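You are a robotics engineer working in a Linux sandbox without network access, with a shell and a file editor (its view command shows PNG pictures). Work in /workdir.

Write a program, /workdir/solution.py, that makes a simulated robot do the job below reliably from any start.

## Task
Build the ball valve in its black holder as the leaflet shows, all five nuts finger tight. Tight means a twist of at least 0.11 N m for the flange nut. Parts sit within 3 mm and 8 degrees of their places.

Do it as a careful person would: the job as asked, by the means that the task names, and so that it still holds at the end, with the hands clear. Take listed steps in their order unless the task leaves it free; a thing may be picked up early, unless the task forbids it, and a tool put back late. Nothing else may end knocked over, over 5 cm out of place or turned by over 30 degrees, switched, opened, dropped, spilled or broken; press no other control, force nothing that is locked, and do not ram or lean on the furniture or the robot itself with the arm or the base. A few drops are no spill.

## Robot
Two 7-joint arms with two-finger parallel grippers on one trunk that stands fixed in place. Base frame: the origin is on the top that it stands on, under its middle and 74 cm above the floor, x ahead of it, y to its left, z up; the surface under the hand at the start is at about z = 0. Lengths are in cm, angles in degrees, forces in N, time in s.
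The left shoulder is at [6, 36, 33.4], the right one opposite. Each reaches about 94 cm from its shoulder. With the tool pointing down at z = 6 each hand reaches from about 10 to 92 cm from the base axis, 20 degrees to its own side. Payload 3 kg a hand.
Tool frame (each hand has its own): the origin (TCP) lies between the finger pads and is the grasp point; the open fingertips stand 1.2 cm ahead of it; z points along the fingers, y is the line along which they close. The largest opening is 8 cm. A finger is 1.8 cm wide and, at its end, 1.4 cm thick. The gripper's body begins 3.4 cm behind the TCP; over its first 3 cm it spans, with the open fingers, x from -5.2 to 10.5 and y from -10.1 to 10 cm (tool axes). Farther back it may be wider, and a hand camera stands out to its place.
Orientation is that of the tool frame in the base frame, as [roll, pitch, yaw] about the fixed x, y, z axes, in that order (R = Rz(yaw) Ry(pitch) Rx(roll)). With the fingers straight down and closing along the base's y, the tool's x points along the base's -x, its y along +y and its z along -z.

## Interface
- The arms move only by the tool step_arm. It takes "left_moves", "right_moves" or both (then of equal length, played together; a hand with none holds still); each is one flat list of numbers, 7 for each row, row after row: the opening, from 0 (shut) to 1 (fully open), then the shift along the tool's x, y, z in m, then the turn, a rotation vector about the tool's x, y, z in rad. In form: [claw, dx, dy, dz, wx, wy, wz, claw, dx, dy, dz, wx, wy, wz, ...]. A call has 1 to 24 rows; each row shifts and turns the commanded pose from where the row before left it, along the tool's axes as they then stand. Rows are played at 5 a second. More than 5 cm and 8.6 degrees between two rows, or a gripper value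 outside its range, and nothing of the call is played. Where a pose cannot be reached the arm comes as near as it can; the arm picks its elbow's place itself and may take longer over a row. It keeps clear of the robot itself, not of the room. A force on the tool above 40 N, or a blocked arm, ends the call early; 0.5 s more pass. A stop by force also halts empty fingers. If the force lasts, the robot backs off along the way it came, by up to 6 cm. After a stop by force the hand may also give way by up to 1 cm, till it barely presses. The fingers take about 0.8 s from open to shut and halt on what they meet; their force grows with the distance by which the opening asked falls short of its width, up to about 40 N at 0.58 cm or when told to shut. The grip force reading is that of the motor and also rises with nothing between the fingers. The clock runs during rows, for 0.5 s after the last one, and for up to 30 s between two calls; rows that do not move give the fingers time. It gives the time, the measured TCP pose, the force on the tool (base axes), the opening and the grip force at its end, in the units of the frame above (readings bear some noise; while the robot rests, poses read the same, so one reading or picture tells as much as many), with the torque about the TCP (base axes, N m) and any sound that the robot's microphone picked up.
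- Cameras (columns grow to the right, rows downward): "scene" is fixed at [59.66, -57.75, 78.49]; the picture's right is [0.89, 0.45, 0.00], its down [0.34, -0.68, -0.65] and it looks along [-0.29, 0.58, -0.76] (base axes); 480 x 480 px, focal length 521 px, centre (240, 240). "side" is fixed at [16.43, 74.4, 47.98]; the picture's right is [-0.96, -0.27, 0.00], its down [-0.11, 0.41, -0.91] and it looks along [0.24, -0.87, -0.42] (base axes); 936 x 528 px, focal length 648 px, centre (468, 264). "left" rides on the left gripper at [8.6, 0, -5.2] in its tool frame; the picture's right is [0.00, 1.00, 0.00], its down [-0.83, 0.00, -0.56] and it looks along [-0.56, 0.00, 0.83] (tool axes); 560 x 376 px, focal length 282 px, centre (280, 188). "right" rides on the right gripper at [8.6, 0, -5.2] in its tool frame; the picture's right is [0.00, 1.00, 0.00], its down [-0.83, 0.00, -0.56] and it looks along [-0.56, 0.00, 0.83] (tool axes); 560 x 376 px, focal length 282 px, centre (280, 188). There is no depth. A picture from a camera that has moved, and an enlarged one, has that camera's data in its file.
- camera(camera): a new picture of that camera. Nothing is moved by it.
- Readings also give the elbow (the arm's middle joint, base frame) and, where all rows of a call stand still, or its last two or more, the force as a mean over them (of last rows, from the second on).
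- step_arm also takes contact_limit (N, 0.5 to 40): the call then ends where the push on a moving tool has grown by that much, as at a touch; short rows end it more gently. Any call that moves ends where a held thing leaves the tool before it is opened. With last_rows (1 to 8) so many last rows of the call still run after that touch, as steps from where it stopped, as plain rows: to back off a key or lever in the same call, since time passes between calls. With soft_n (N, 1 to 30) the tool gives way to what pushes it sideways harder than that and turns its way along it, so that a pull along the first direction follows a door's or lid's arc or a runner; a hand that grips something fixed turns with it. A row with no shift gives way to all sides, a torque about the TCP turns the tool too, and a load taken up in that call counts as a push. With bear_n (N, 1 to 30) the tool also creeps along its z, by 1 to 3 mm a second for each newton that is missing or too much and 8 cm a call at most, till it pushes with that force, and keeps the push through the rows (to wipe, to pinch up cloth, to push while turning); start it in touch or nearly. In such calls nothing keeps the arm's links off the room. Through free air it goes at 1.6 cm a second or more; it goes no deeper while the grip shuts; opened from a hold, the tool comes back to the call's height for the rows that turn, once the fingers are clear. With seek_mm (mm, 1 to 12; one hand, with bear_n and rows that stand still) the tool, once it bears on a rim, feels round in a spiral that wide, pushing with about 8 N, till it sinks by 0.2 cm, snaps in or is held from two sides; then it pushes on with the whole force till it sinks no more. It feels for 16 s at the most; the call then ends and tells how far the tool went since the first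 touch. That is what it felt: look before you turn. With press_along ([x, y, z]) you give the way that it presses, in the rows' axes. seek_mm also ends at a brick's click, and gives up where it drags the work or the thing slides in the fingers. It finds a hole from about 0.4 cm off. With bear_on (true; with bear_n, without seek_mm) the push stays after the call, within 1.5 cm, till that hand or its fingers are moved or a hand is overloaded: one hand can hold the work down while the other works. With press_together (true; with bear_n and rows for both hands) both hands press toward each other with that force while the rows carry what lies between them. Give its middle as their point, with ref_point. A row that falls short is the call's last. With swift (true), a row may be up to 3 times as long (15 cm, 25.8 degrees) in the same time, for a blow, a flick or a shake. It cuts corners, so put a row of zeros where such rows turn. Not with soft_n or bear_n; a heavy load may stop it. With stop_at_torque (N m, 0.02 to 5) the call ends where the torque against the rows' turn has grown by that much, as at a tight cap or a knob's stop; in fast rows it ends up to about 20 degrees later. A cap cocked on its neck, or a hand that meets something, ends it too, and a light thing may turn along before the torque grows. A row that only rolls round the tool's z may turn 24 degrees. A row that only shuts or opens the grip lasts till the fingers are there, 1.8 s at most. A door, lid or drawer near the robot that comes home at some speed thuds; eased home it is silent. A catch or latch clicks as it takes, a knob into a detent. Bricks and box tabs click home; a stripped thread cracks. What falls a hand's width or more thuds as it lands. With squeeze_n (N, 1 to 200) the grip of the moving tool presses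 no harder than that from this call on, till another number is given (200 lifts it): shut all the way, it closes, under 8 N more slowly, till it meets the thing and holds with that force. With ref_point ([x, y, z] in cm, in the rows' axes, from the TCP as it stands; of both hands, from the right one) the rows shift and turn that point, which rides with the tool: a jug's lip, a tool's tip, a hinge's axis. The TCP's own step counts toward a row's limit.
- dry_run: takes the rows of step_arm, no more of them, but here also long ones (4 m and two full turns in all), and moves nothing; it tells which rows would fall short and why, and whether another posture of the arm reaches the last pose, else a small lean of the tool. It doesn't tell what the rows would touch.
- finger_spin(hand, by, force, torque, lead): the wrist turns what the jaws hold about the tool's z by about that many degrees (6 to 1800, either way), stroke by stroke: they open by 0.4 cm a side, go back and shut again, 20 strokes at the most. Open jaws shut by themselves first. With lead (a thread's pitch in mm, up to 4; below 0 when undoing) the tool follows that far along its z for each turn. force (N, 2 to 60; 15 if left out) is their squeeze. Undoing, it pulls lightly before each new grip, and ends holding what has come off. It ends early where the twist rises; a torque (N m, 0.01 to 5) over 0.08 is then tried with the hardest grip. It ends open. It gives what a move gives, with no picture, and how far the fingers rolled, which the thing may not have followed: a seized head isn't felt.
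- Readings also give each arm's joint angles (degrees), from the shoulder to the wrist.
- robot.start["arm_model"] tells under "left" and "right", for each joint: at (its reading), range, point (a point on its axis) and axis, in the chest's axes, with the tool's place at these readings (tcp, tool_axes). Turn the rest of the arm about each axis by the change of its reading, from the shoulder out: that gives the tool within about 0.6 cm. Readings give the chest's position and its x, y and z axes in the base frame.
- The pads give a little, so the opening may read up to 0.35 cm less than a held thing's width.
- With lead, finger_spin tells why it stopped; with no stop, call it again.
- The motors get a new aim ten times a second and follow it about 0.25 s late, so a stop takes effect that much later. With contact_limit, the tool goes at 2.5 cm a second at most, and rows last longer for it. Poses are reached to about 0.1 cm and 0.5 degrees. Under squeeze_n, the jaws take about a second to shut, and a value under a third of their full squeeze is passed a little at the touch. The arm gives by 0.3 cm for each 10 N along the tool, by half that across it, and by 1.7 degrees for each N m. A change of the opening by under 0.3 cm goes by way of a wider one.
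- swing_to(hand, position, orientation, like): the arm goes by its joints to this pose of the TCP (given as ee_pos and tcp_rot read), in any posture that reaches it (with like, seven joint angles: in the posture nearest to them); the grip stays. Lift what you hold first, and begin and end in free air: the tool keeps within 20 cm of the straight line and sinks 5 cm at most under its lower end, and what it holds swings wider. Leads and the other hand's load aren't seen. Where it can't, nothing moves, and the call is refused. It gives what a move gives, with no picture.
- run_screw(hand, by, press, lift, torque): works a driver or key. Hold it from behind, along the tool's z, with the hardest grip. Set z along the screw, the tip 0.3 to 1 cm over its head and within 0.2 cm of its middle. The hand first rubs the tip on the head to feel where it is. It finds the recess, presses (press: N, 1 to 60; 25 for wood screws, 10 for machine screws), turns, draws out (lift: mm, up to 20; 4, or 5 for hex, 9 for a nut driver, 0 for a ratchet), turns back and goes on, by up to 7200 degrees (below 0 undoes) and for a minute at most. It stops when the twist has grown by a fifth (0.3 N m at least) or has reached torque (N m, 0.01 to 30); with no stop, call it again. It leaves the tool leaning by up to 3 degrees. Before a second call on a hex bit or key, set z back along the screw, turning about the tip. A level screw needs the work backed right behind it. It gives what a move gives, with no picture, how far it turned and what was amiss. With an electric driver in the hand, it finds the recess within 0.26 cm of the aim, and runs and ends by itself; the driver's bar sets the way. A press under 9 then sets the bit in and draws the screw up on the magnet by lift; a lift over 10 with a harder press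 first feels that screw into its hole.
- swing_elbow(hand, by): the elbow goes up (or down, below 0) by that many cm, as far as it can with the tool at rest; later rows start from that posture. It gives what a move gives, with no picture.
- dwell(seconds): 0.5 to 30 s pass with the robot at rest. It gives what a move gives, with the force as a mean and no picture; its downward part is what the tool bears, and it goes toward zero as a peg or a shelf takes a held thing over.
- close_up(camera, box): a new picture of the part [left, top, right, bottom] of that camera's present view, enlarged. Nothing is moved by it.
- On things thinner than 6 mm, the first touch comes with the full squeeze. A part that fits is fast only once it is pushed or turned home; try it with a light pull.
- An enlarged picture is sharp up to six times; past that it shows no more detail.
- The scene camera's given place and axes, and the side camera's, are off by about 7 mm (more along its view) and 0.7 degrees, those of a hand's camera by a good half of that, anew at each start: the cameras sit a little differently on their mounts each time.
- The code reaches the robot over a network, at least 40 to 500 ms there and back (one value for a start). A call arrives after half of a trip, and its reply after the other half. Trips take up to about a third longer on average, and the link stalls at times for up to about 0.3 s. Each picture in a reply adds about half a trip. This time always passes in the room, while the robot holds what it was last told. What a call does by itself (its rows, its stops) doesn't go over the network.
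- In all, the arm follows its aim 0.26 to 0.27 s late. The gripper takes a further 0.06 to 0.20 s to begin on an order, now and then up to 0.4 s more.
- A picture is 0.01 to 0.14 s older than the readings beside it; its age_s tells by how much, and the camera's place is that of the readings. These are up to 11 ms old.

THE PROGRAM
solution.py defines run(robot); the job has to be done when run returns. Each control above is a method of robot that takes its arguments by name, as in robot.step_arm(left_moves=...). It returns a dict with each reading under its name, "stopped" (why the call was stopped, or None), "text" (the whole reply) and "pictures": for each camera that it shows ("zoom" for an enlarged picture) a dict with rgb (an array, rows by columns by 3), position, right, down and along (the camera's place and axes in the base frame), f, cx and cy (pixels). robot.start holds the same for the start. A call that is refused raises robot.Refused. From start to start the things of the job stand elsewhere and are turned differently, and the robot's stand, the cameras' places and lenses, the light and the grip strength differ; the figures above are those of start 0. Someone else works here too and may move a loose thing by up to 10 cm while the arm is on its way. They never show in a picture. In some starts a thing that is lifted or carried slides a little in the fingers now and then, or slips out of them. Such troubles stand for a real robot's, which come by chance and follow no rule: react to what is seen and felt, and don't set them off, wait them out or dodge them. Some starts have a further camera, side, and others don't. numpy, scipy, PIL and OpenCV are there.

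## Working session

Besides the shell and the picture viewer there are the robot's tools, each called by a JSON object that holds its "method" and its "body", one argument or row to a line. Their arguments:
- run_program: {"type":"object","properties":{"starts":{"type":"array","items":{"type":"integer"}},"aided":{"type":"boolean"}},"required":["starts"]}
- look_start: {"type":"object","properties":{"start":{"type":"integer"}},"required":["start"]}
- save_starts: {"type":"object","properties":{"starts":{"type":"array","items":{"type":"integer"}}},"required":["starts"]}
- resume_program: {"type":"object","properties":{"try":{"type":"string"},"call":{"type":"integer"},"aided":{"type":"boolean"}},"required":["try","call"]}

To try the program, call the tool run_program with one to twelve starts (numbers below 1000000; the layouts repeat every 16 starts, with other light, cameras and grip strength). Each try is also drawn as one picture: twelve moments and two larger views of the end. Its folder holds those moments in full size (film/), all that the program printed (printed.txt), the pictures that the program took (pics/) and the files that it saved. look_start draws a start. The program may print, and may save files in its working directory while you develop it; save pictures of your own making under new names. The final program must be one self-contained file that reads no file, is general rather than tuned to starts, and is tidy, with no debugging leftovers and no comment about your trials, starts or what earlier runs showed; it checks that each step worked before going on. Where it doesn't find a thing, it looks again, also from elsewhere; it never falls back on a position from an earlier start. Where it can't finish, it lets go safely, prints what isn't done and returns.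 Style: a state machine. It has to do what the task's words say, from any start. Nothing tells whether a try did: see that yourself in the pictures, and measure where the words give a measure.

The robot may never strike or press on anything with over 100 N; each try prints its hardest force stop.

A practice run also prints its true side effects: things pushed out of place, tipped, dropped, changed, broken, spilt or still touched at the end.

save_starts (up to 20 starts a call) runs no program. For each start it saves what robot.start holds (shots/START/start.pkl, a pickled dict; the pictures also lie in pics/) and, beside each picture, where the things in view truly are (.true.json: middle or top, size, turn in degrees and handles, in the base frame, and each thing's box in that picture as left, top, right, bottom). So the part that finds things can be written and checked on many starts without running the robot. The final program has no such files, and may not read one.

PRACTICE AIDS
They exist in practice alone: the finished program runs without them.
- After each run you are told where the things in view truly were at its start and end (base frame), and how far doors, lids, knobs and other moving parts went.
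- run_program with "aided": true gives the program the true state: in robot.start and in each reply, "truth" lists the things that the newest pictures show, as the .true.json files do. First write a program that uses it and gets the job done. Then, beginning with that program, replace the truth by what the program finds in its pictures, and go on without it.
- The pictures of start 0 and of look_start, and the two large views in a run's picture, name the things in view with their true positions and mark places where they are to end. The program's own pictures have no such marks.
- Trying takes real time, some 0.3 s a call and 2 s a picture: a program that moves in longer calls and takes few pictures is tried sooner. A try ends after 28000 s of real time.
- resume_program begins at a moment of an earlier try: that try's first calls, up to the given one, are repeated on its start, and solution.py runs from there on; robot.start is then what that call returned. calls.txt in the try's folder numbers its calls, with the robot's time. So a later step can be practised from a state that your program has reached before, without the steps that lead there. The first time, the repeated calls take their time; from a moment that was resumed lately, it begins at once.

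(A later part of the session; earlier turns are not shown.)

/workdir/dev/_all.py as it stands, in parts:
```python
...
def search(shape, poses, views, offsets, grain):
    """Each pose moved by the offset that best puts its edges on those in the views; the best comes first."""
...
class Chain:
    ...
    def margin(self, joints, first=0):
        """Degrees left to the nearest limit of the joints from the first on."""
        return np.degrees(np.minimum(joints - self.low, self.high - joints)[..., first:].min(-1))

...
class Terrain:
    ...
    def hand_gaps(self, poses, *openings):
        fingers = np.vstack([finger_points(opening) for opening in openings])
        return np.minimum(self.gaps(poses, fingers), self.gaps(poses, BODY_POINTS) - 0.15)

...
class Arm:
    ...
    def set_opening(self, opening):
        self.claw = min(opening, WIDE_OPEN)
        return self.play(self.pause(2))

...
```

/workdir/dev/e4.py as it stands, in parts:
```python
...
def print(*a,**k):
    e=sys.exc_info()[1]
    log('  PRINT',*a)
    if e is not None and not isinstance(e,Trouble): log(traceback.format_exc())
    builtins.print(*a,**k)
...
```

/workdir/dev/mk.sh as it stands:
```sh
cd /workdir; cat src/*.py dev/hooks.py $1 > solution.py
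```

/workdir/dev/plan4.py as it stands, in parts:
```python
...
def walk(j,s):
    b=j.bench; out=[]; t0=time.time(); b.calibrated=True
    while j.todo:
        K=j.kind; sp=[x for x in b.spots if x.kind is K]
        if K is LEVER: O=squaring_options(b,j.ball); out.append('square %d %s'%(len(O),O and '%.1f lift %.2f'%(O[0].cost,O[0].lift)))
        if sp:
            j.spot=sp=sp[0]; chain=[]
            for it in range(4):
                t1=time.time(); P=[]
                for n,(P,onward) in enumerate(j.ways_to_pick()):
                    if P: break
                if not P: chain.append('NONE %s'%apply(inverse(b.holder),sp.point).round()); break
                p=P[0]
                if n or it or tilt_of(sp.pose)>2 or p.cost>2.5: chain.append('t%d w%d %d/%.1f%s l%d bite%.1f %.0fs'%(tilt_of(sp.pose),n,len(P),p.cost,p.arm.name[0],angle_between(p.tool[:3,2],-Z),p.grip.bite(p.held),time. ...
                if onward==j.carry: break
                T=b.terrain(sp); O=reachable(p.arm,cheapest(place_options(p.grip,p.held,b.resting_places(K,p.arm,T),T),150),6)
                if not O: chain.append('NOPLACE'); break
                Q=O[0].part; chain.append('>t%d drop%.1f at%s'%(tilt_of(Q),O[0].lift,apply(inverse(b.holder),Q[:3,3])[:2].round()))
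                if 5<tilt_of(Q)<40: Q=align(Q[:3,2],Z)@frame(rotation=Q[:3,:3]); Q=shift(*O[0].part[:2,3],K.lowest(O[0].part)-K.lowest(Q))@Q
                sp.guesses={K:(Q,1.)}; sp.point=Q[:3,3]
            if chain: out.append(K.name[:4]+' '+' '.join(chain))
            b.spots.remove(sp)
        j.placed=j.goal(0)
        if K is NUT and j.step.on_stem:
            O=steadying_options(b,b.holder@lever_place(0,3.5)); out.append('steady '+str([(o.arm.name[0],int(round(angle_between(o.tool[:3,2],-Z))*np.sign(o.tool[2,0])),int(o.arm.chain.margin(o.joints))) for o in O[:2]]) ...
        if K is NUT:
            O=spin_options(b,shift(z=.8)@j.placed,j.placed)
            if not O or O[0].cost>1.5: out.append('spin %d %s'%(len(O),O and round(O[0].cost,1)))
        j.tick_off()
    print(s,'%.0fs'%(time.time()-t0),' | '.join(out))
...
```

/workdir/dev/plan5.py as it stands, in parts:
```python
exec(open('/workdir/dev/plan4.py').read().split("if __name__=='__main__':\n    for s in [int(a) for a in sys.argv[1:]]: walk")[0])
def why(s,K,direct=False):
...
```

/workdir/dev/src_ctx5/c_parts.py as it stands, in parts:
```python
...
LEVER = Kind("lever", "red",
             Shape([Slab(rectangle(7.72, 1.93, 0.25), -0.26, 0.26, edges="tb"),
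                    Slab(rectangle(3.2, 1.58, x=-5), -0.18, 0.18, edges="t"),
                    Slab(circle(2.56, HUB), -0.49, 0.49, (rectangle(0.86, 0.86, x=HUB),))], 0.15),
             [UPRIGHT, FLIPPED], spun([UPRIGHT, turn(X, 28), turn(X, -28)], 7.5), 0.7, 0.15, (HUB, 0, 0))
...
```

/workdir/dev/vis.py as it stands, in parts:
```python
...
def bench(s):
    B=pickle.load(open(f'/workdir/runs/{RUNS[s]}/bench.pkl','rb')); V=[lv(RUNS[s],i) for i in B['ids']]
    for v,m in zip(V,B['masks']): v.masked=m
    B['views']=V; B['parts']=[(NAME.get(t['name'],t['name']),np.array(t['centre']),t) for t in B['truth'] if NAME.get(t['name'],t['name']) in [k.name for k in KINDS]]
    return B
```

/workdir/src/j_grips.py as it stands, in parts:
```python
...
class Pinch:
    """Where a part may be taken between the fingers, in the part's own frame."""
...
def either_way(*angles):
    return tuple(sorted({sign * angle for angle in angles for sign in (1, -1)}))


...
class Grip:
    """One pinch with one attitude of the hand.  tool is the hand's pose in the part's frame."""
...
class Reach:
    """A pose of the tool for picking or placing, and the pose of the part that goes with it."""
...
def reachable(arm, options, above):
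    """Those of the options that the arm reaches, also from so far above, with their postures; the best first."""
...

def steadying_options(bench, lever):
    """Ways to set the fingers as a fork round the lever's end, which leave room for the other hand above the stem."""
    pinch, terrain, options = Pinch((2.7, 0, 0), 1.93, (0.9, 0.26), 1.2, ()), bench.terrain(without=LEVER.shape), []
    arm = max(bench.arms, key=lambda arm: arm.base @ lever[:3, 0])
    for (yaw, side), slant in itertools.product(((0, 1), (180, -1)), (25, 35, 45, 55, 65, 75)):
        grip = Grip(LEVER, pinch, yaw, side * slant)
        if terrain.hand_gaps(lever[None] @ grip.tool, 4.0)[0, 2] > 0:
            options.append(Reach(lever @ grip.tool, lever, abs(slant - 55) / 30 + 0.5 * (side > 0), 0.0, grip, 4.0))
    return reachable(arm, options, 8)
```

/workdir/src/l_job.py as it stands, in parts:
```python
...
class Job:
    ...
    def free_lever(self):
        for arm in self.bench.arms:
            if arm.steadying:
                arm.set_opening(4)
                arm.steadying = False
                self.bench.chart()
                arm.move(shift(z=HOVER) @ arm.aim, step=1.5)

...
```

```bash
cd /workdir; export OMP_NUM_THREADS=1; python3 - <<'E'
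from dev.sub import sub
s=open('src/j_grips.py').read()
i=s.index('def steadying_options')
s=s[:i]+'''def steadying_options(bench, lever):
    """Ways to set the fingers as a fork round the lever's end, which leave room for the other hand above the stem."""
    terrain, options = bench.terrain(without=LEVER.shape), []
    for (yaw, side), slant, skew in itertools.product(((0, 1), (180, -1)), (25, 35, 45, 55, 65), either_way(0, 15, 25)):
        width = 1.93 + 2.3 * np.tan(np.radians(abs(skew))) / np.cos(np.radians(slant))
        grip = Grip(LEVER, Pinch((2.7, 0, 0), width, (0.9, 0.26), 1.2, ()), yaw + skew, side * slant)
        if terrain.hand_gaps(lever[None] @ grip.tool, width + 2)[0, 2] > 0:
            cost = abs(slant - 55) / 30 + abs(skew) / 20 + 0.5 * (side > 0)
            options.append(Reach(lever @ grip.tool, lever, cost, 0.0, grip, width + 2))
    return reachable(max(bench.arms, key=lambda arm: arm.base @ lever[:3, 0]), options, 12)[:8]


'''
open('src/j_grips.py','w').write(s)
sub('src/l_job.py',"arm.set_opening(4)","arm.set_opening(arm.claw + 2)")
sub('dev/plan4.py',"int(o.arm.chain.margin(o.joints)))","int(o.arm.chain.margin(o.joints)),round(o.grip.width,1))")
E
python3 dev/plan4.py 10 7 13 | sed 's/.*steady/steady/'; sed -n 1,60p src/c_parts.py
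```

```text
steady [('r', -58, 11, np.float64(3.0)), ('r', -58, 15, np.float64(3.8))]
steady [('r', -58, 15, np.float64(1.9)), ('r', -48, 17, np.float64(1.9))] | spin 4 1.6
steady [('r', -58, 13, np.float64(1.9)), ('r', -69, 16, np.float64(1.9))] | spin 4 1.7
# ---------------------------------------------------------------- the holder, its trays and the leaflet
# The holder's frame: x along the pipe, y toward the leaflet, z = 0 on the table.

CORNERS = ((1, 1), (-1, -1), (1, -1), (-1, 1))
STUDS = [(3.5 * a, 1.9 * b) for a, b in CORNERS]
FLANGE = rectangle(9, 5.6, 0.95)
ON_SIDE = turn(Y, 90)


def holder_shape(outlines):
    """The holder with the housing; without outlines, only its round marks count as edges."""
    top = "t" if outlines else ""
    cavity = (rectangle(4.75, 4.2),)
    return Shape([
        Slab(rectangle(15.8, 9.8), 0, 1.3, edges=top),
        Slab(rectangle(5.8, 5.2), 1.3, 5.6, cavity, ""),
        Slab(FLANGE, 5.55, 6.25, cavity, top + "h" * outlines),
        Slab(hexagon(3.2), 2.4, 5.9, edges="", pose=shift(z=4) @ ON_SIDE),
        Slab(hexagon(3.2), -5.9, -2.4, edges="", pose=shift(z=4) @ ON_SIDE),
        Slab(circle(1.38), 1.3, 2.1, edges="t"),
        *[Slab(circle(0.97, 6.8 * a, 3.8 * b), 1.3, 1.35, edges="t") for a, b in CORNERS],
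        *[Slab(circle(0.8, *stud), 6.3, 8.55, edges="s") for stud in STUDS],
        *[Slab(circle(0.6, *stud), 8.5, 8.72, edges="t") for stud in STUDS],
    ], 0.3 if outlines else 0.12)


HOLDER, HOLDER_MARKS = holder_shape(True), holder_shape(False)


def fittings(*entries):
    return Shape([Slab(outline, 0.8, top) for outline, top in entries], 1.0)


SEAT_RACKS, BALL_CUP = ((-16.5, -6.5), (-23, -6.5)), (-31, -6.5)
TRAYS = Shape([Slab(rectangle(26, 23, x=x), 0, 0.8) for x in (-25.5, 25.5)], 1.0)
RACKS = fittings((rectangle(4.2, 4.6, 0.3, *BALL_CUP), 4.6), *[(rectangle(1.7, 4.9, 0.3, *at), 2.1) for at in SEAT_RACKS])
SHOULDERS = fittings(*[(circle(2.7, -16.5, y), 1.6) for y in (1, 7.5)])  # the levels at which washers lie on their pegs
PEGS = fittings(*[(rectangle(0.6, 4, 0, x, 4), 1.7) for x in (-29.6, -24.4)],
                (circle(1.5, -16.5, 1), 1.6), (circle(1.15, -16.5, 1), 2.15),
                (circle(1.2, -16.5, 7.5), 1.6), (circle(0.7, -16.5, 7.5), 2.05),
                *[(circle(0.7, 15.9 + 4.8 * k, 1.5), 1.25) for k in range(5)],
                *[(circle(1.1, x, -6), 1.2) for x in (29, 34.5)],
                *[(rectangle(0.6, 1.6, 0, x, 7.75), 1.6) for x in (19, 28.5)],
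                *[(circle(0.7, x + 12.2 * a, 10.7 * b), 0.85) for x in (-25.5, 25.5) for a, b in CORNERS])

# The leaflet's frame lies in the middle of its lower edge.
LEAFLET = Shape([Slab(rectangle(42, 30, y=15), -0.3, 0, edges="t", pose=turn(X, 60))], 1.0)
LEAFLET_STAND = Shape([Slab(rectangle(42, 19.5 - y, y=(19.5 + y) / 2), 0, min(1.9 * y + 1.9, 27), edges="")
                       for y in range(14)], 2.0)

# ---------------------------------------------------------------- the robot's own bodies


def block(x, y, z):
    return Slab(rectangle(x[1] - x[0], y[1] - y[0], 0, np.mean(x), np.mean(y)), *z, edges="")


def finger_blocks(opening):
    return [block((-half, half), sorted((side * opening / 2, side * (opening / 2 + thickness))), z)
            for side in (1, -1)
```

```bash
cd /workdir
grep -E "cpu" runs/017_start4/log.txt | tail -1; grep -E "cpu" runs/017_start0/log.txt | tail -1; ls -la --time-style=full-iso runs/014_start*/printed.txt runs/014_start*/v001.pkl | awk '{print $7,$9}'; sh dev/mk.sh dev/e4.py; python3 -c "import ast;ast.parse(open('solution.py').read())"; python3 -m pyflakes solution.py 2>&1 | head; ls dev/resume*
```

```text
[1026 1818s] TICK_OFF nut cpu 260 real 3012
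[387 874s] RECOVER seat cpu 668 real 1194
06:52:00.033877599 runs/014_start1/printed.txt
06:52:06.964079316 runs/014_start1/v001.pkl
06:51:40.959808946 runs/014_start10/printed.txt
06:51:47.530752048 runs/014_start10/v001.pkl
06:51:40.347061163 runs/014_start11/printed.txt
06:51:48.047417698 runs/014_start11/v001.pkl
06:51:24.356689226 runs/014_start12/printed.txt
06:51:31.012582614 runs/014_start12/v001.pkl
06:51:24.060894445 runs/014_start14/printed.txt
06:51:32.245254791 runs/014_start14/v001.pkl
06:52:05.606485123 runs/014_start15/printed.txt
06:52:15.772025980 runs/014_start15/v001.pkl
06:51:42.943842303 runs/014_start2/printed.txt
06:51:50.130151931 runs/014_start2/v001.pkl
06:52:04.234915229 runs/014_start3/printed.txt
06:52:09.721980125 runs/014_start3/v001.pkl
06:52:02.319358721 runs/014_start4/printed.txt
06:52:09.282279380 runs/014_start4/v001.pkl
06:51:25.064852631 runs/014_start5/printed.txt
06:51:32.475922734 runs/014_start5/v001.pkl
06:51:23.245121789 runs/014_start6/printed.txt
06:51:29.628667162 runs/014_start6/v001.pkl
06:51:41.541610293 runs/014_start7/printed.txt
06:51:48.357279869 runs/014_start7/v001.pkl
python3.13: No module named pyflakesls: cannot access 'dev/resume*': No such file or directory
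```

```bash
cd /workdir; cat > dev/lint.py <<'E'
import ast,builtins,glob,dis,types,re
src=''.join(open(f).read() for f in sorted(glob.glob('/workdir/src/*.py')))
G={}; exec(compile(src,'s','exec'),G)
def codes(c):
    yield c
    for k in c.co_consts:
        if isinstance(k,types.CodeType): yield from codes(k)
used=set(); attrs=set()
for c in codes(compile(src,'s','exec')):
    for i in dis.get_instructions(c):
        if i.opname in('LOAD_GLOBAL','LOAD_NAME'):
            used.add(i.argval)
            if i.opname=='LOAD_GLOBAL' and i.argval not in G and not hasattr(builtins,i.argval): print('undefined',i.argval,c.co_name)
        if i.opname=='LOAD_ATTR': attrs.add(i.argval)
T=ast.parse(src)
print('unused globals',[k for k in G if k not in used and not k.startswith('__') and k!='run'])
defs={n.name for c in ast.walk(T) if isinstance(c,ast.ClassDef) for n in c.body if isinstance(n,ast.FunctionDef)}
stores={n.attr for n in ast.walk(T) if isinstance(n,ast.Attribute) and isinstance(n.ctx,ast.Store)}
fields={t.id for c in ast.walk(T) if isinstance(c,ast.ClassDef) for n in c.body for t in ast.walk(n) if isinstance(n,(ast.Assign,ast.AnnAssign)) and isinstance(t,ast.Name) and isinstance(t.ctx,ast.Store)}
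print('unused methods',[d for d in defs|stores if d not in attrs and not d.startswith('__')])
own={n.attr for n in ast.walk(T) if isinstance(n,ast.Attribute) and re.search(r'(self|bench|arm|reach|option|spot|view|grip|kind|step|terrain|spanner|chain)$',ast.unparse(n.value))}
print('unknown attrs',sorted(own-defs-stores-fields))
print('long lines',[i+1 for i,l in enumerate(src.split('\n')) if len(l)>125],len(src.split('\n')))
E
python3 dev/lint.py
```

```text
unused globals []
unused methods []
unknown attrs []
long lines [1399] 2391
```

{"method": "run_program", "body": {
  "starts": [1,2,3,5,6,7,8,10,11,12,13,14],
  "aided": true
}}

```text
start 1: the program crashed; ended at 0 s after 0 calls; force stops 0; side effects: none; picture: runs/018_start1/film.png
truly, at the start (base frame, cm): valve seat middle [29.5, 27.5, 2.7], turned -90.0 degrees; valve seat middle [29.5, 34.0, 2.7], turned -90.0 degrees; valve ball middle [31.7, 46.7, 6.6], turned -8.0 degrees; thrust washer middle [37.0, 27.5, 1.8], turned -90.0 degrees; bonnet gasket middle [40.5, 37.6, 1.8], turned -92.0 degrees; valve bonnet middle [24.0, -24.9, 2.3], turned -178.0 degrees; packing ring middle [39.9, -1.1, 1.0], turned -6.0 degrees; gland bush middle [42.7, -5.4, 1.4], turned -178.0 degrees; valve lever middle [43.7, -17.3, 2.1], turned -96.0 degrees; steel washer middle [44.8, 29.4, 0.9], turned -88.0 degrees; flange nut middle [20.7, 17.2, 0.6], turned -172.0 degrees; flange nut middle [50.4, -25.4, 0.6], turned 171.0 degrees; flange nut middle [34.5, -15.8, 1.4], turned 73.0 degrees; flange nut middle [17.0, -29.0, 0.6], turned -19.0 degrees; flange nut middle [49.0, -3.1, 0.8], turned 176.0 degrees; leaflet middle [59.6, 20.9, 13.3], turned -89.0 degrees
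truly, at the end (base frame, cm): valve seat middle [29.5, 27.5, 2.7], turned -90.0 degrees; valve seat middle [29.5, 34.0, 2.7], turned -90.0 degrees; valve ball middle [31.7, 46.7, 6.6], turned -8.0 degrees; thrust washer middle [37.0, 27.5, 1.8], turned -90.0 degrees; bonnet gasket middle [40.5, 37.6, 1.8], turned -92.0 degrees; valve bonnet middle [24.0, -24.9, 2.3], turned -178.0 degrees; packing ring middle [39.9, -1.1, 1.0], turned -6.0 degrees; gland bush middle [42.7, -5.4, 1.4], turned -178.0 degrees; valve lever middle [43.7, -17.3, 2.1], turned -96.0 degrees; steel washer middle [44.8, 29.4, 0.9], turned -88.0 degrees; flange nut middle [20.7, 17.2, 0.6], turned -172.0 degrees; flange nut middle [50.4, -25.4, 0.6], turned 171.0 degrees; flange nut middle [34.5, -15.8, 1.4], turned 73.0 degrees; flange nut middle [17.0, -29.0, 0.6], turned -19.0 degrees; flange nut middle [49.0, -3.1, 0.8], turned 176.0 degrees; leaflet middle [59.6, 20.9, 13.3], turned -89.0 degrees
 print
    log('  PRINT',*a)
    ~~~^^^^^^^^^^^^^^
  File "solution.py", line 2396, in log
    def log(*a): print('[%d %.0fs]'%(DEV['calls'],DEV['time']),*a,file=LOG,flush=True)
                 ~~~~~^^^^^^^^^^^^^^^^^^^^^^^^^^^^^^^^^^^^^^^^^^^^^^^^^^^^^^^^^^^^^^^^
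  File "solution.py", line 2497, in print
    log('  PRINT',*a)
    ~~~^^^^^^^^^^^^^^
  File "solution.py", line 2396, in log
    def log(*a): print('[%d %.0fs]'%(DEV['calls'],DEV['time']),*a,file=LOG,flush=True)
                 ~~~~~^^^^^^^^^^^^^^^^^^^^^^^^^^^^^^^^^^^^^^^^^^^^^^^^^^^^^^^^^^^^^^^^
  File "solution.py", line 2497, in print
    log('  PRINT',*a)
    ~~~^^^^^^^^^^^^^^
  File "solution.py", line 2396, in log
    def log(*a): print('[%d %.0fs]'%(DEV['calls'],DEV['time']),*a,file=LOG,flush=True)
                 ~~~~~^^^^^^^^^^^^^^^^^^^^^^^^^^^^^^^^^^^^^^^^^^^^^^^^^^^^^^^^^^^^^^^^
  File "solution.py", line 2497, in print
    log('  PRINT',*a)
    ~~~^^^^^^^^^^^^^^
  File "solution.py", line 2396, in log
    def log(*a): print('[%d %.0fs]'%(DEV['calls'],DEV['time']),*a,file=LOG,flush=True)
                 ~~~~~^^^^^^^^^^^^^^^^^^^^^^^^^^^^^^^^^^^^^^^^^^^^^^^^^^^^^^^^^^^^^^^^
  File "solution.py", line 2497, in print
    log('  PRINT',*a)
    ~~~^^^^^^^^^^^^^^
  File "solution.py", line 2396, in log
    def log(*a): print('[%d %.0fs]'%(DEV['calls'],DEV['time']),*a,file=LOG,flush=True)
                 ~~~~~^^^^^^^^^^^^^^^^^^^^^^^^^^^^^^^^^^^^^^^^^^^^^^^^^^^^^^^^^^^^^^^^
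  File "solution.py", line 2497, in print
    log('  PRINT',*a)
    ~~~^^^^^^^^^^^^^^
  File "solution.py", line 2396, in log
    def log(*a): print('[%d %.0fs]'%(DEV['calls'],DEV['time']),*a,file=LOG,flush=True)
                 ~~~~~^^^^^^^^^^^^^^^^^^^^^^^^^^^^^^^^^^^^^^^^^^^^^^^^^^^^^^^^^^^^^^^^
  File "solution.py", line 2497, in print
    log('  PRINT',*a)
    ~~~^^^^^^^^^^^^^^
  File "solution.py", line 2396, in log
    def log(*a): print('[%d %.0fs]'%(DEV['calls'],DEV['time']),*a,file=LOG,flush=True)
                 ~~~~~^^^^^^^^^^^^^^^^^^^^^^^^^^^^^^^^^^^^^^^^^^^^^^^^^^^^^^^^^^^^^^^^
  File "solution.py", line 2497, in print
    log('  PRINT',*a)
    ~~~^^^^^^^^^^^^^^
  File "solution.py", line 2396, in log
    def log(*a): print('[%d %.0fs]'%(DEV['calls'],DEV['time']),*a,file=LOG,flush=True)
                 ~~~~~^^^^^^^^^^^^^^^^^^^^^^^^^^^^^^^^^^^^^^^^^^^^^^^^^^^^^^^^^^^^^^^^
  File "solution.py", line 2497, in print
    log('  PRINT',*a)
    ~~~^^^^^^^^^^^^^^
RecursionError: maximum recursion depth exceeded

start 2: the program crashed; ended at 0 s after 0 calls; force stops 0; side effects: none; picture: runs/018_start2/film.png
truly, at the start (base frame, cm): valve seat middle [15.6, -2.1, 2.7], turned -45.0 degrees; valve seat middle [11.0, 2.5, 2.7], turned -45.0 degrees; valve ball middle [25.6, 15.5, 5.8], turned 13.0 degrees; thrust washer middle [20.9, 3.2, 1.8], turned -45.0 degrees; bonnet gasket middle [10.7, 13.6, 1.5], turned -23.0 degrees; valve bonnet middle [34.9, -34.8, 2.0], turned -159.0 degrees; packing ring middle [25.3, -15.8, 0.4], turned 1.0 degrees; gland bush middle [51.7, -11.8, 1.1], turned -19.0 degrees; valve lever middle [47.7, -25.8, 1.3], turned -56.0 degrees; steel washer middle [21.0, 10.5, 0.9], turned -36.0 degrees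; flange nut middle [44.0, -8.8, 0.6], turned 153.0 degrees; flange nut middle [50.6, -37.2, 1.4], turned -67.0 degrees; flange nut middle [44.0, -37.0, 1.4], turned 129.0 degrees; flange nut middle [43.3, -55.3, 0.6], turned 61.0 degrees; flange nut middle [28.5, -43.0, 0.6], turned 162.0 degrees; leaflet middle [53.7, 8.0, 13.3], turned -47.0 degrees
truly, at the end (base frame, cm): valve seat middle [15.6, -2.1, 2.7], turned -45.0 degrees; valve seat middle [11.0, 2.5, 2.7], turned -45.0 degrees; valve ball middle [25.6, 15.5, 5.8], turned 13.0 degrees; thrust washer middle [20.9, 3.2, 1.8], turned -45.0 degrees; bonnet gasket middle [10.7, 13.6, 1.5], turned -23.0 degrees; valve bonnet middle [34.9, -34.8, 2.0], turned -159.0 degrees; packing ring middle [25.3, -15.8, 0.4], turned 1.0 degrees; gland bush middle [51.7, -11.8, 1.1], turned -19.0 degrees; valve lever middle [47.7, -25.8, 1.3], turned -56.0 degrees; steel washer middle [21.0, 10.5, 0.9], turned -36.0 degrees; flange nut middle [44.0, -8.8, 0.6], turned 153.0 degrees; flange nut middle [50.6, -37.2, 1.4], turned -67.0 degrees; flange nut middle [44.0, -37.0, 1.4], turned 129.0 degrees; flange nut middle [43.3, -55.3, 0.6], turned 61.0 degrees; flange nut middle [28.5, -43.0, 0.6], turned 162.0 degrees; leaflet middle [53.7, 8.0, 13.3], turned -47.0 degrees
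 print
    log('  PRINT',*a)
    ~~~^^^^^^^^^^^^^^
  File "solution.py", line 2396, in log
    def log(*a): print('[%d %.0fs]'%(DEV['calls'],DEV['time']),*a,file=LOG,flush=True)
                 ~~~~~^^^^^^^^^^^^^^^^^^^^^^^^^^^^^^^^^^^^^^^^^^^^^^^^^^^^^^^^^^^^^^^^
  File "solution.py", line 2497, in print
    log('  PRINT',*a)
    ~~~^^^^^^^^^^^^^^
  File "solution.py", line 2396, in log
    def log(*a): print('[%d %.0fs]'%(DEV['calls'],DEV['time']),*a,file=LOG,flush=True)
                 ~~~~~^^^^^^^^^^^^^^^^^^^^^^^^^^^^^^^^^^^^^^^^^^^^^^^^^^^^^^^^^^^^^^^^
  File "solution.py", line 2497, in print
    log('  PRINT',*a)
    ~~~^^^^^^^^^^^^^^
  File "solution.py", line 2396, in log
    def log(*a): print('[%d %.0fs]'%(DEV['calls'],DEV['time']),*a,file=LOG,flush=True)
                 ~~~~~^^^^^^^^^^^^^^^^^^^^^^^^^^^^^^^^^^^^^^^^^^^^^^^^^^^^^^^^^^^^^^^^
  File "solution.py", line 2497, in print
    log('  PRINT',*a)
    ~~~^^^^^^^^^^^^^^
  File "solution.py", line 2396, in log
    def log(*a): print('[%d %.0fs]'%(DEV['calls'],DEV['time']),*a,file=LOG,flush=True)
                 ~~~~~^^^^^^^^^^^^^^^^^^^^^^^^^^^^^^^^^^^^^^^^^^^^^^^^^^^^^^^^^^^^^^^^
  File "solution.py", line 2497, in print
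    log('  PRINT',*a)
    ~~~^^^^^^^^^^^^^^
  File "solution.py", line 2396, in log
    def log(*a): print('[%d %.0fs]'%(DEV['calls'],DEV['time']),*a,file=LOG,flush=True)
                 ~~~~~^^^^^^^^^^^^^^^^^^^^^^^^^^^^^^^^^^^^^^^^^^^^^^^^^^^^^^^^^^^^^^^^
  File "solution.py", line 2497, in print
    log('  PRINT',*a)
    ~~~^^^^^^^^^^^^^^
  File "solution.py", line 2396, in log
    def log(*a): print('[%d %.0fs]'%(DEV['calls'],DEV['time']),*a,file=LOG,flush=True)
                 ~~~~~^^^^^^^^^^^^^^^^^^^^^^^^^^^^^^^^^^^^^^^^^^^^^^^^^^^^^^^^^^^^^^^^
  File "solution.py", line 2497, in print
    log('  PRINT',*a)
    ~~~^^^^^^^^^^^^^^
  File "solution.py", line 2396, in log
    def log(*a): print('[%d %.0fs]'%(DEV['calls'],DEV['time']),*a,file=LOG,flush=True)
                 ~~~~~^^^^^^^^^^^^^^^^^^^^^^^^^^^^^^^^^^^^^^^^^^^^^^^^^^^^^^^^^^^^^^^^
  File "solution.py", line 2497, in print
    log('  PRINT',*a)
    ~~~^^^^^^^^^^^^^^
  File "solution.py", line 2396, in log
    def log(*a): print('[%d %.0fs]'%(DEV['calls'],DEV['time']),*a,file=LOG,flush=True)
                 ~~~~~^^^^^^^^^^^^^^^^^^^^^^^^^^^^^^^^^^^^^^^^^^^^^^^^^^^^^^^^^^^^^^^^
  File "solution.py", line 2497, in print
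    log('  PRINT',*a)
    ~~~^^^^^^^^^^^^^^
RecursionError: maximum recursion depth exceeded

start 3: the program crashed; ended at 0 s after 0 calls; force stops 0; side effects: none; picture: runs/018_start3/film.png
truly, at the start (base frame, cm): valve seat middle [24.5, 22.5, 2.7], turned -90.0 degrees; valve seat middle [24.5, 29.0, 2.7], turned -90.0 degrees; valve ball middle [17.5, 13.0, 5.8], turned -48.0 degrees; bonnet gasket middle [33.5, 33.8, 1.7], turned -90.0 degrees; valve bonnet middle [20.6, -34.1, 2.2], turned -71.0 degrees; packing ring middle [30.3, -21.5, 1.2], turned -95.0 degrees; gland bush middle [35.2, -8.9, 1.4], turned 21.0 degrees; valve lever middle [36.0, -18.9, 1.7], turned -79.0 degrees; steel washer middle [38.8, 24.2, 0.9], turned -92.0 degrees; flange nut middle [8.0, 8.5, 0.6], turned -54.0 degrees; flange nut middle [45.7, -36.6, 0.6], turned -68.0 degrees; flange nut middle [17.7, -24.9, 0.8], turned -96.0 degrees; flange nut middle [50.3, -20.3, 0.6], turned -21.0 degrees; flange nut middle [29.0, -40.6, 0.6], turned -18.0 degrees; leaflet middle [58.1, 4.7, 13.3], turned -89.0 degrees
truly, at the end (base frame, cm): valve seat middle [24.5, 22.5, 2.7], turned -90.0 degrees; valve seat middle [24.5, 29.0, 2.7], turned -90.0 degrees; valve ball middle [17.5, 13.0, 5.8], turned -48.0 degrees; bonnet gasket middle [33.5, 33.8, 1.7], turned -90.0 degrees; valve bonnet middle [20.6, -34.1, 2.2], turned -71.0 degrees; packing ring middle [30.3, -21.5, 1.2], turned -95.0 degrees; gland bush middle [35.2, -8.9, 1.4], turned 21.0 degrees; valve lever middle [36.0, -18.9, 1.7], turned -79.0 degrees; steel washer middle [38.8, 24.2, 0.9], turned -92.0 degrees; flange nut middle [8.0, 8.5, 0.6], turned -54.0 degrees; flange nut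 middle [45.7, -36.6, 0.6], turned -68.0 degrees; flange nut middle [17.7, -24.9, 0.8], turned -96.0 degrees; flange nut middle [50.3, -20.3, 0.6], turned -21.0 degrees; flange nut middle [29.0, -40.6, 0.6], turned -18.0 degrees; leaflet middle [58.1, 4.7, 13.3], turned -89.0 degrees
 print
    log('  PRINT',*a)
    ~~~^^^^^^^^^^^^^^
  File "solution.py", line 2396, in log
    def log(*a): print('[%d %.0fs]'%(DEV['calls'],DEV['time']),*a,file=LOG,flush=True)
                 ~~~~~^^^^^^^^^^^^^^^^^^^^^^^^^^^^^^^^^^^^^^^^^^^^^^^^^^^^^^^^^^^^^^^^
  File "solution.py", line 2497, in print
    log('  PRINT',*a)
    ~~~^^^^^^^^^^^^^^
  File "solution.py", line 2396, in log
    def log(*a): print('[%d %.0fs]'%(DEV['calls'],DEV['time']),*a,file=LOG,flush=True)
                 ~~~~~^^^^^^^^^^^^^^^^^^^^^^^^^^^^^^^^^^^^^^^^^^^^^^^^^^^^^^^^^^^^^^^^
  File "solution.py", line 2497, in print
    log('  PRINT',*a)
    ~~~^^^^^^^^^^^^^^
  File "solution.py", line 2396, in log
    def log(*a): print('[%d %.0fs]'%(DEV['calls'],DEV['time']),*a,file=LOG,flush=True)
                 ~~~~~^^^^^^^^^^^^^^^^^^^^^^^^^^^^^^^^^^^^^^^^^^^^^^^^^^^^^^^^^^^^^^^^
  File "solution.py", line 2497, in print
    log('  PRINT',*a)
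    ~~~^^^^^^^^^^^^^^
  File "solution.py", line 2396, in log
    def log(*a): print('[%d %.0fs]'%(DEV['calls'],DEV['time']),*a,file=LOG,flush=True)
                 ~~~~~^^^^^^^^^^^^^^^^^^^^^^^^^^^^^^^^^^^^^^^^^^^^^^^^^^^^^^^^^^^^^^^^
  File "solution.py", line 2497, in print
    log('  PRINT',*a)
    ~~~^^^^^^^^^^^^^^
  File "solution.py", line 2396, in log
    def log(*a): print('[%d %.0fs]'%(DEV['calls'],DEV['time']),*a,file=LOG,flush=True)
                 ~~~~~^^^^^^^^^^^^^^^^^^^^^^^^^^^^^^^^^^^^^^^^^^^^^^^^^^^^^^^^^^^^^^^^
  File "solution.py", line 2497, in print
    log('  PRINT',*a)
    ~~~^^^^^^^^^^^^^^
  File "solution.py", line 2396, in log
    def log(*a): print('[%d %.0fs]'%(DEV['calls'],DEV['time']),*a,file=LOG,flush=True)
                 ~~~~~^^^^^^^^^^^^^^^^^^^^^^^^^^^^^^^^^^^^^^^^^^^^^^^^^^^^^^^^^^^^^^^^
  File "solution.py", line 2497, in print
    log('  PRINT',*a)
    ~~~^^^^^^^^^^^^^^
  File "solution.py", line 2396, in log
    def log(*a): print('[%d %.0fs]'%(DEV['calls'],DEV['time']),*a,file=LOG,flush=True)
                 ~~~~~^^^^^^^^^^^^^^^^^^^^^^^^^^^^^^^^^^^^^^^^^^^^^^^^^^^^^^^^^^^^^^^^
  File "solution.py", line 2497, in print
    log('  PRINT',*a)
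    ~~~^^^^^^^^^^^^^^
  File "solution.py", line 2396, in log
    def log(*a): print('[%d %.0fs]'%(DEV['calls'],DEV['time']),*a,file=LOG,flush=True)
                 ~~~~~^^^^^^^^^^^^^^^^^^^^^^^^^^^^^^^^^^^^^^^^^^^^^^^^^^^^^^^^^^^^^^^^
  File "solution.py", line 2497, in print
    log('  PRINT',*a)
    ~~~^^^^^^^^^^^^^^
RecursionError: maximum recursion depth exceeded

start 5: the program crashed; ended at 0 s after 0 calls; force stops 0; side effects: none; picture: runs/018_start5/film.png
truly, at the start (base frame, cm): valve seat middle [29.5, 27.5, 2.7], turned -90.0 degrees; valve seat middle [29.5, 34.0, 2.7], turned -90.0 degrees; valve ball middle [29.4, 45.9, 6.6], turned -176.0 degrees; thrust washer middle [37.0, 27.5, 1.8], turned -90.0 degrees; bonnet gasket middle [40.5, 37.3, 1.8], turned -65.0 degrees; valve bonnet middle [22.0, 19.5, 2.0], turned 75.0 degrees; packing ring middle [44.6, 3.0, 0.4], turned 111.0 degrees; gland bush middle [21.6, -19.6, 0.6], turned -174.0 degrees; valve lever middle [33.4, -18.5, 1.3], turned -63.0 degrees; steel washer middle [43.2, 29.2, 0.9], turned -97.0 degrees; flange nut middle [36.2, -0.2, 0.8], turned -3.0 degrees; flange nut middle [52.7, -13.1, 0.6], turned -124.0 degrees; flange nut middle [27.7, -7.1, 1.4], turned 33.0 degrees; flange nut middle [26.5, 8.1, 0.6], turned -134.0 degrees; flange nut middle [49.3, -14.4, 0.8], turned 168.0 degrees; leaflet middle [59.4, 12.4, 13.3], turned -91.0 degrees
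truly, at the end (base frame, cm): valve seat middle [29.5, 27.5, 2.7], turned -90.0 degrees; valve seat middle [29.5, 34.0, 2.7], turned -90.0 degrees; valve ball middle [29.4, 45.9, 6.6], turned -176.0 degrees; thrust washer middle [37.0, 27.5, 1.8], turned -90.0 degrees; bonnet gasket middle [40.5, 37.3, 1.8], turned -65.0 degrees; valve bonnet middle [22.0, 19.5, 2.0], turned 75.0 degrees; packing ring middle [44.6, 3.0, 0.4], turned 111.0 degrees; gland bush middle [21.6, -19.6, 0.6], turned -174.0 degrees; valve lever middle [33.4, -18.5, 1.3], turned -63.0 degrees; steel washer middle [43.2, 29.2, 0.9], turned -97.0 degrees; flange nut middle [36.2, -0.2, 0.8], turned -3.0 degrees; flange nut middle [52.7, -13.1, 0.6], turned -124.0 degrees; flange nut middle [27.7, -7.1, 1.4], turned 33.0 degrees; flange nut middle [26.5, 8.1, 0.6], turned -134.0 degrees; flange nut middle [49.3, -14.4, 0.8], turned 168.0 degrees; leaflet middle [59.4, 12.4, 13.3], turned -91.0 degrees
 print
    log('  PRINT',*a)
    ~~~^^^^^^^^^^^^^^
  File "solution.py", line 2396, in log
    def log(*a): print('[%d %.0fs]'%(DEV['calls'],DEV['time']),*a,file=LOG,flush=True)
                 ~~~~~^^^^^^^^^^^^^^^^^^^^^^^^^^^^^^^^^^^^^^^^^^^^^^^^^^^^^^^^^^^^^^^^
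  File "solution.py", line 2497, in print
    log('  PRINT',*a)
    ~~~^^^^^^^^^^^^^^
  File "solution.py", line 2396, in log
    def log(*a): print('[%d %.0fs]'%(DEV['calls'],DEV['time']),*a,file=LOG,flush=True)
                 ~~~~~^^^^^^^^^^^^^^^^^^^^^^^^^^^^^^^^^^^^^^^^^^^^^^^^^^^^^^^^^^^^^^^^
  File "solution.py", line 2497, in print
    log('  PRINT',*a)
    ~~~^^^^^^^^^^^^^^
  File "solution.py", line 2396, in log
    def log(*a): print('[%d %.0fs]'%(DEV['calls'],DEV['time']),*a,file=LOG,flush=True)
                 ~~~~~^^^^^^^^^^^^^^^^^^^^^^^^^^^^^^^^^^^^^^^^^^^^^^^^^^^^^^^^^^^^^^^^
  File "solution.py", line 2497, in print
    log('  PRINT',*a)
    ~~~^^^^^^^^^^^^^^
  File "solution.py", line 2396, in log
    def log(*a): print('[%d %.0fs]'%(DEV['calls'],DEV['time']),*a,file=LOG,flush=True)
                 ~~~~~^^^^^^^^^^^^^^^^^^^^^^^^^^^^^^^^^^^^^^^^^^^^^^^^^^^^^^^^^^^^^^^^
  File "solution.py", line 2497, in print
    log('  PRINT',*a)
    ~~~^^^^^^^^^^^^^^
  File "solution.py", line 2396, in log
    def log(*a): print('[%d %.0fs]'%(DEV['calls'],DEV['time']),*a,file=LOG,flush=True)
                 ~~~~~^^^^^^^^^^^^^^^^^^^^^^^^^^^^^^^^^^^^^^^^^^^^^^^^^^^^^^^^^^^^^^^^
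  File "solution.py", line 2497, in print
    log('  PRINT',*a)
    ~~~^^^^^^^^^^^^^^
  File "solution.py", line 2396, in log
    def log(*a): print('[%d %.0fs]'%(DEV['calls'],DEV['time']),*a,file=LOG,flush=True)
                 ~~~~~^^^^^^^^^^^^^^^^^^^^^^^^^^^^^^^^^^^^^^^^^^^^^^^^^^^^^^^^^^^^^^^^
  File "solution.py", line 2497, in print
    log('  PRINT',*a)
    ~~~^^^^^^^^^^^^^^
  File "solution.py", line 2396, in log
    def log(*a): print('[%d %.0fs]'%(DEV['calls'],DEV['time']),*a,file=LOG,flush=True)
                 ~~~~~^^^^^^^^^^^^^^^^^^^^^^^^^^^^^^^^^^^^^^^^^^^^^^^^^^^^^^^^^^^^^^^^
  File "solution.py", line 2497, in print
    log('  PRINT',*a)
    ~~~^^^^^^^^^^^^^^
  File "solution.py", line 2396, in log
    def log(*a): print('[%d %.0fs]'%(DEV['calls'],DEV['time']),*a,file=LOG,flush=True)
                 ~~~~~^^^^^^^^^^^^^^^^^^^^^^^^^^^^^^^^^^^^^^^^^^^^^^^^^^^^^^^^^^^^^^^^
  File "solution.py", line 2497, in print
    log('  PRINT',*a)
    ~~~^^^^^^^^^^^^^^
RecursionError: maximum recursion depth exceeded

start 6: the program crashed; ended at 0 s after 0 calls; force stops 0; side effects: none; picture: runs/018_start6/film.png
truly, at the start (base frame, cm): valve seat middle [24.5, 22.5, 2.7], turned -90.0 degrees; valve seat middle [24.5, 29.0, 2.7], turned -90.0 degrees; valve ball middle [35.9, 42.3, 6.6], turned -125.0 degrees; thrust washer middle [32.0, 22.5, 1.8], turned -90.0 degrees; bonnet gasket middle [34.9, 30.7, 1.5], turned -89.0 degrees; valve bonnet middle [12.9, 5.5, 1.6], turned -169.0 degrees; packing ring middle [37.8, -31.9, 1.2], turned 52.0 degrees; gland bush middle [37.6, -3.6, 0.6], turned -41.0 degrees; valve lever middle [36.7, -21.4, 1.7], turned -82.0 degrees; steel washer middle [36.7, 22.2, 0.9], turned -95.0 degrees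; flange nut middle [33.2, 17.3, 0.8], turned -10.0 degrees; flange nut middle [12.5, -5.9, 0.6], turned -158.0 degrees; flange nut middle [27.9, -33.2, 1.0], turned -112.0 degrees; flange nut middle [18.8, -6.4, 1.0], turned 62.0 degrees; flange nut middle [23.3, -15.2, 1.4], turned 132.0 degrees; leaflet middle [58.6, 0.0, 13.3], turned -92.0 degrees
truly, at the end (base frame, cm): valve seat middle [24.5, 22.5, 2.7], turned -90.0 degrees; valve seat middle [24.5, 29.0, 2.7], turned -90.0 degrees; valve ball middle [35.9, 42.3, 6.6], turned -125.0 degrees; thrust washer middle [32.0, 22.5, 1.8], turned -90.0 degrees; bonnet gasket middle [34.9, 30.7, 1.5], turned -89.0 degrees; valve bonnet middle [12.9, 5.5, 1.6], turned -169.0 degrees; packing ring middle [37.8, -31.9, 1.2], turned 52.0 degrees; gland bush middle [37.6, -3.6, 0.6], turned -41.0 degrees; valve lever middle [36.7, -21.4, 1.7], turned -82.0 degrees; steel washer middle [36.7, 22.2, 0.9], turned -95.0 degrees; flange nut middle [33.2, 17.3, 0.8], turned -10.0 degrees; flange nut middle [12.5, -5.9, 0.6], turned -158.0 degrees; flange nut middle [27.9, -33.2, 1.0], turned -112.0 degrees; flange nut middle [18.8, -6.4, 1.0], turned 62.0 degrees; flange nut middle [23.3, -15.2, 1.4], turned 132.0 degrees; leaflet middle [58.6, 0.0, 13.3], turned -92.0 degrees
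 print
    log('  PRINT',*a)
    ~~~^^^^^^^^^^^^^^
  File "solution.py", line 2396, in log
    def log(*a): print('[%d %.0fs]'%(DEV['calls'],DEV['time']),*a,file=LOG,flush=True)
                 ~~~~~^^^^^^^^^^^^^^^^^^^^^^^^^^^^^^^^^^^^^^^^^^^^^^^^^^^^^^^^^^^^^^^^
  File "solution.py", line 2497, in print
    log('  PRINT',*a)
    ~~~^^^^^^^^^^^^^^
  File "solution.py", line 2396, in log
    def log(*a): print('[%d %.0fs]'%(DEV['calls'],DEV['time']),*a,file=LOG,flush=True)
                 ~~~~~^^^^^^^^^^^^^^^^^^^^^^^^^^^^^^^^^^^^^^^^^^^^^^^^^^^^^^^^^^^^^^^^
  File "solution.py", line 2497, in print
    log('  PRINT',*a)
    ~~~^^^^^^^^^^^^^^
  File "solution.py", line 2396, in log
    def log(*a): print('[%d %.0fs]'%(DEV['calls'],DEV['time']),*a,file=LOG,flush=True)
                 ~~~~~^^^^^^^^^^^^^^^^^^^^^^^^^^^^^^^^^^^^^^^^^^^^^^^^^^^^^^^^^^^^^^^^
  File "solution.py", line 2497, in print
    log('  PRINT',*a)
    ~~~^^^^^^^^^^^^^^
  File "solution.py", line 2396, in log
    def log(*a): print('[%d %.0fs]'%(DEV['calls'],DEV['time']),*a,file=LOG,flush=True)
                 ~~~~~^^^^^^^^^^^^^^^^^^^^^^^^^^^^^^^^^^^^^^^^^^^^^^^^^^^^^^^^^^^^^^^^
  File "solution.py", line 2497, in print
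    log('  PRINT',*a)
    ~~~^^^^^^^^^^^^^^
  File "solution.py", line 2396, in log
    def log(*a): print('[%d %.0fs]'%(DEV['calls'],DEV['time']),*a,file=LOG,flush=True)
                 ~~~~~^^^^^^^^^^^^^^^^^^^^^^^^^^^^^^^^^^^^^^^^^^^^^^^^^^^^^^^^^^^^^^^^
  File "solution.py", line 2497, in print
    log('  PRINT',*a)
    ~~~^^^^^^^^^^^^^^
  File "solution.py", line 2396, in log
    def log(*a): print('[%d %.0fs]'%(DEV['calls'],DEV['time']),*a,file=LOG,flush=True)
                 ~~~~~^^^^^^^^^^^^^^^^^^^^^^^^^^^^^^^^^^^^^^^^^^^^^^^^^^^^^^^^^^^^^^^^
  File "solution.py", line 2497, in print
    log('  PRINT',*a)
    ~~~^^^^^^^^^^^^^^
  File "solution.py", line 2396, in log
    def log(*a): print('[%d %.0fs]'%(DEV['calls'],DEV['time']),*a,file=LOG,flush=True)
                 ~~~~~^^^^^^^^^^^^^^^^^^^^^^^^^^^^^^^^^^^^^^^^^^^^^^^^^^^^^^^^^^^^^^^^
  File "solution.py", line 2497, in print
    log('  PRINT',*a)
    ~~~^^^^^^^^^^^^^^
  File "solution.py", line 2396, in log
    def log(*a): print('[%d %.0fs]'%(DEV['calls'],DEV['time']),*a,file=LOG,flush=True)
                 ~~~~~^^^^^^^^^^^^^^^^^^^^^^^^^^^^^^^^^^^^^^^^^^^^^^^^^^^^^^^^^^^^^^^^
  File "solution.py", line 2497, in print
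    log('  PRINT',*a)
    ~~~^^^^^^^^^^^^^^
RecursionError: maximum recursion depth exceeded

start 7: the program crashed; ended at 0 s after 0 calls; force stops 0; side effects: none; picture: runs/018_start7/film.png
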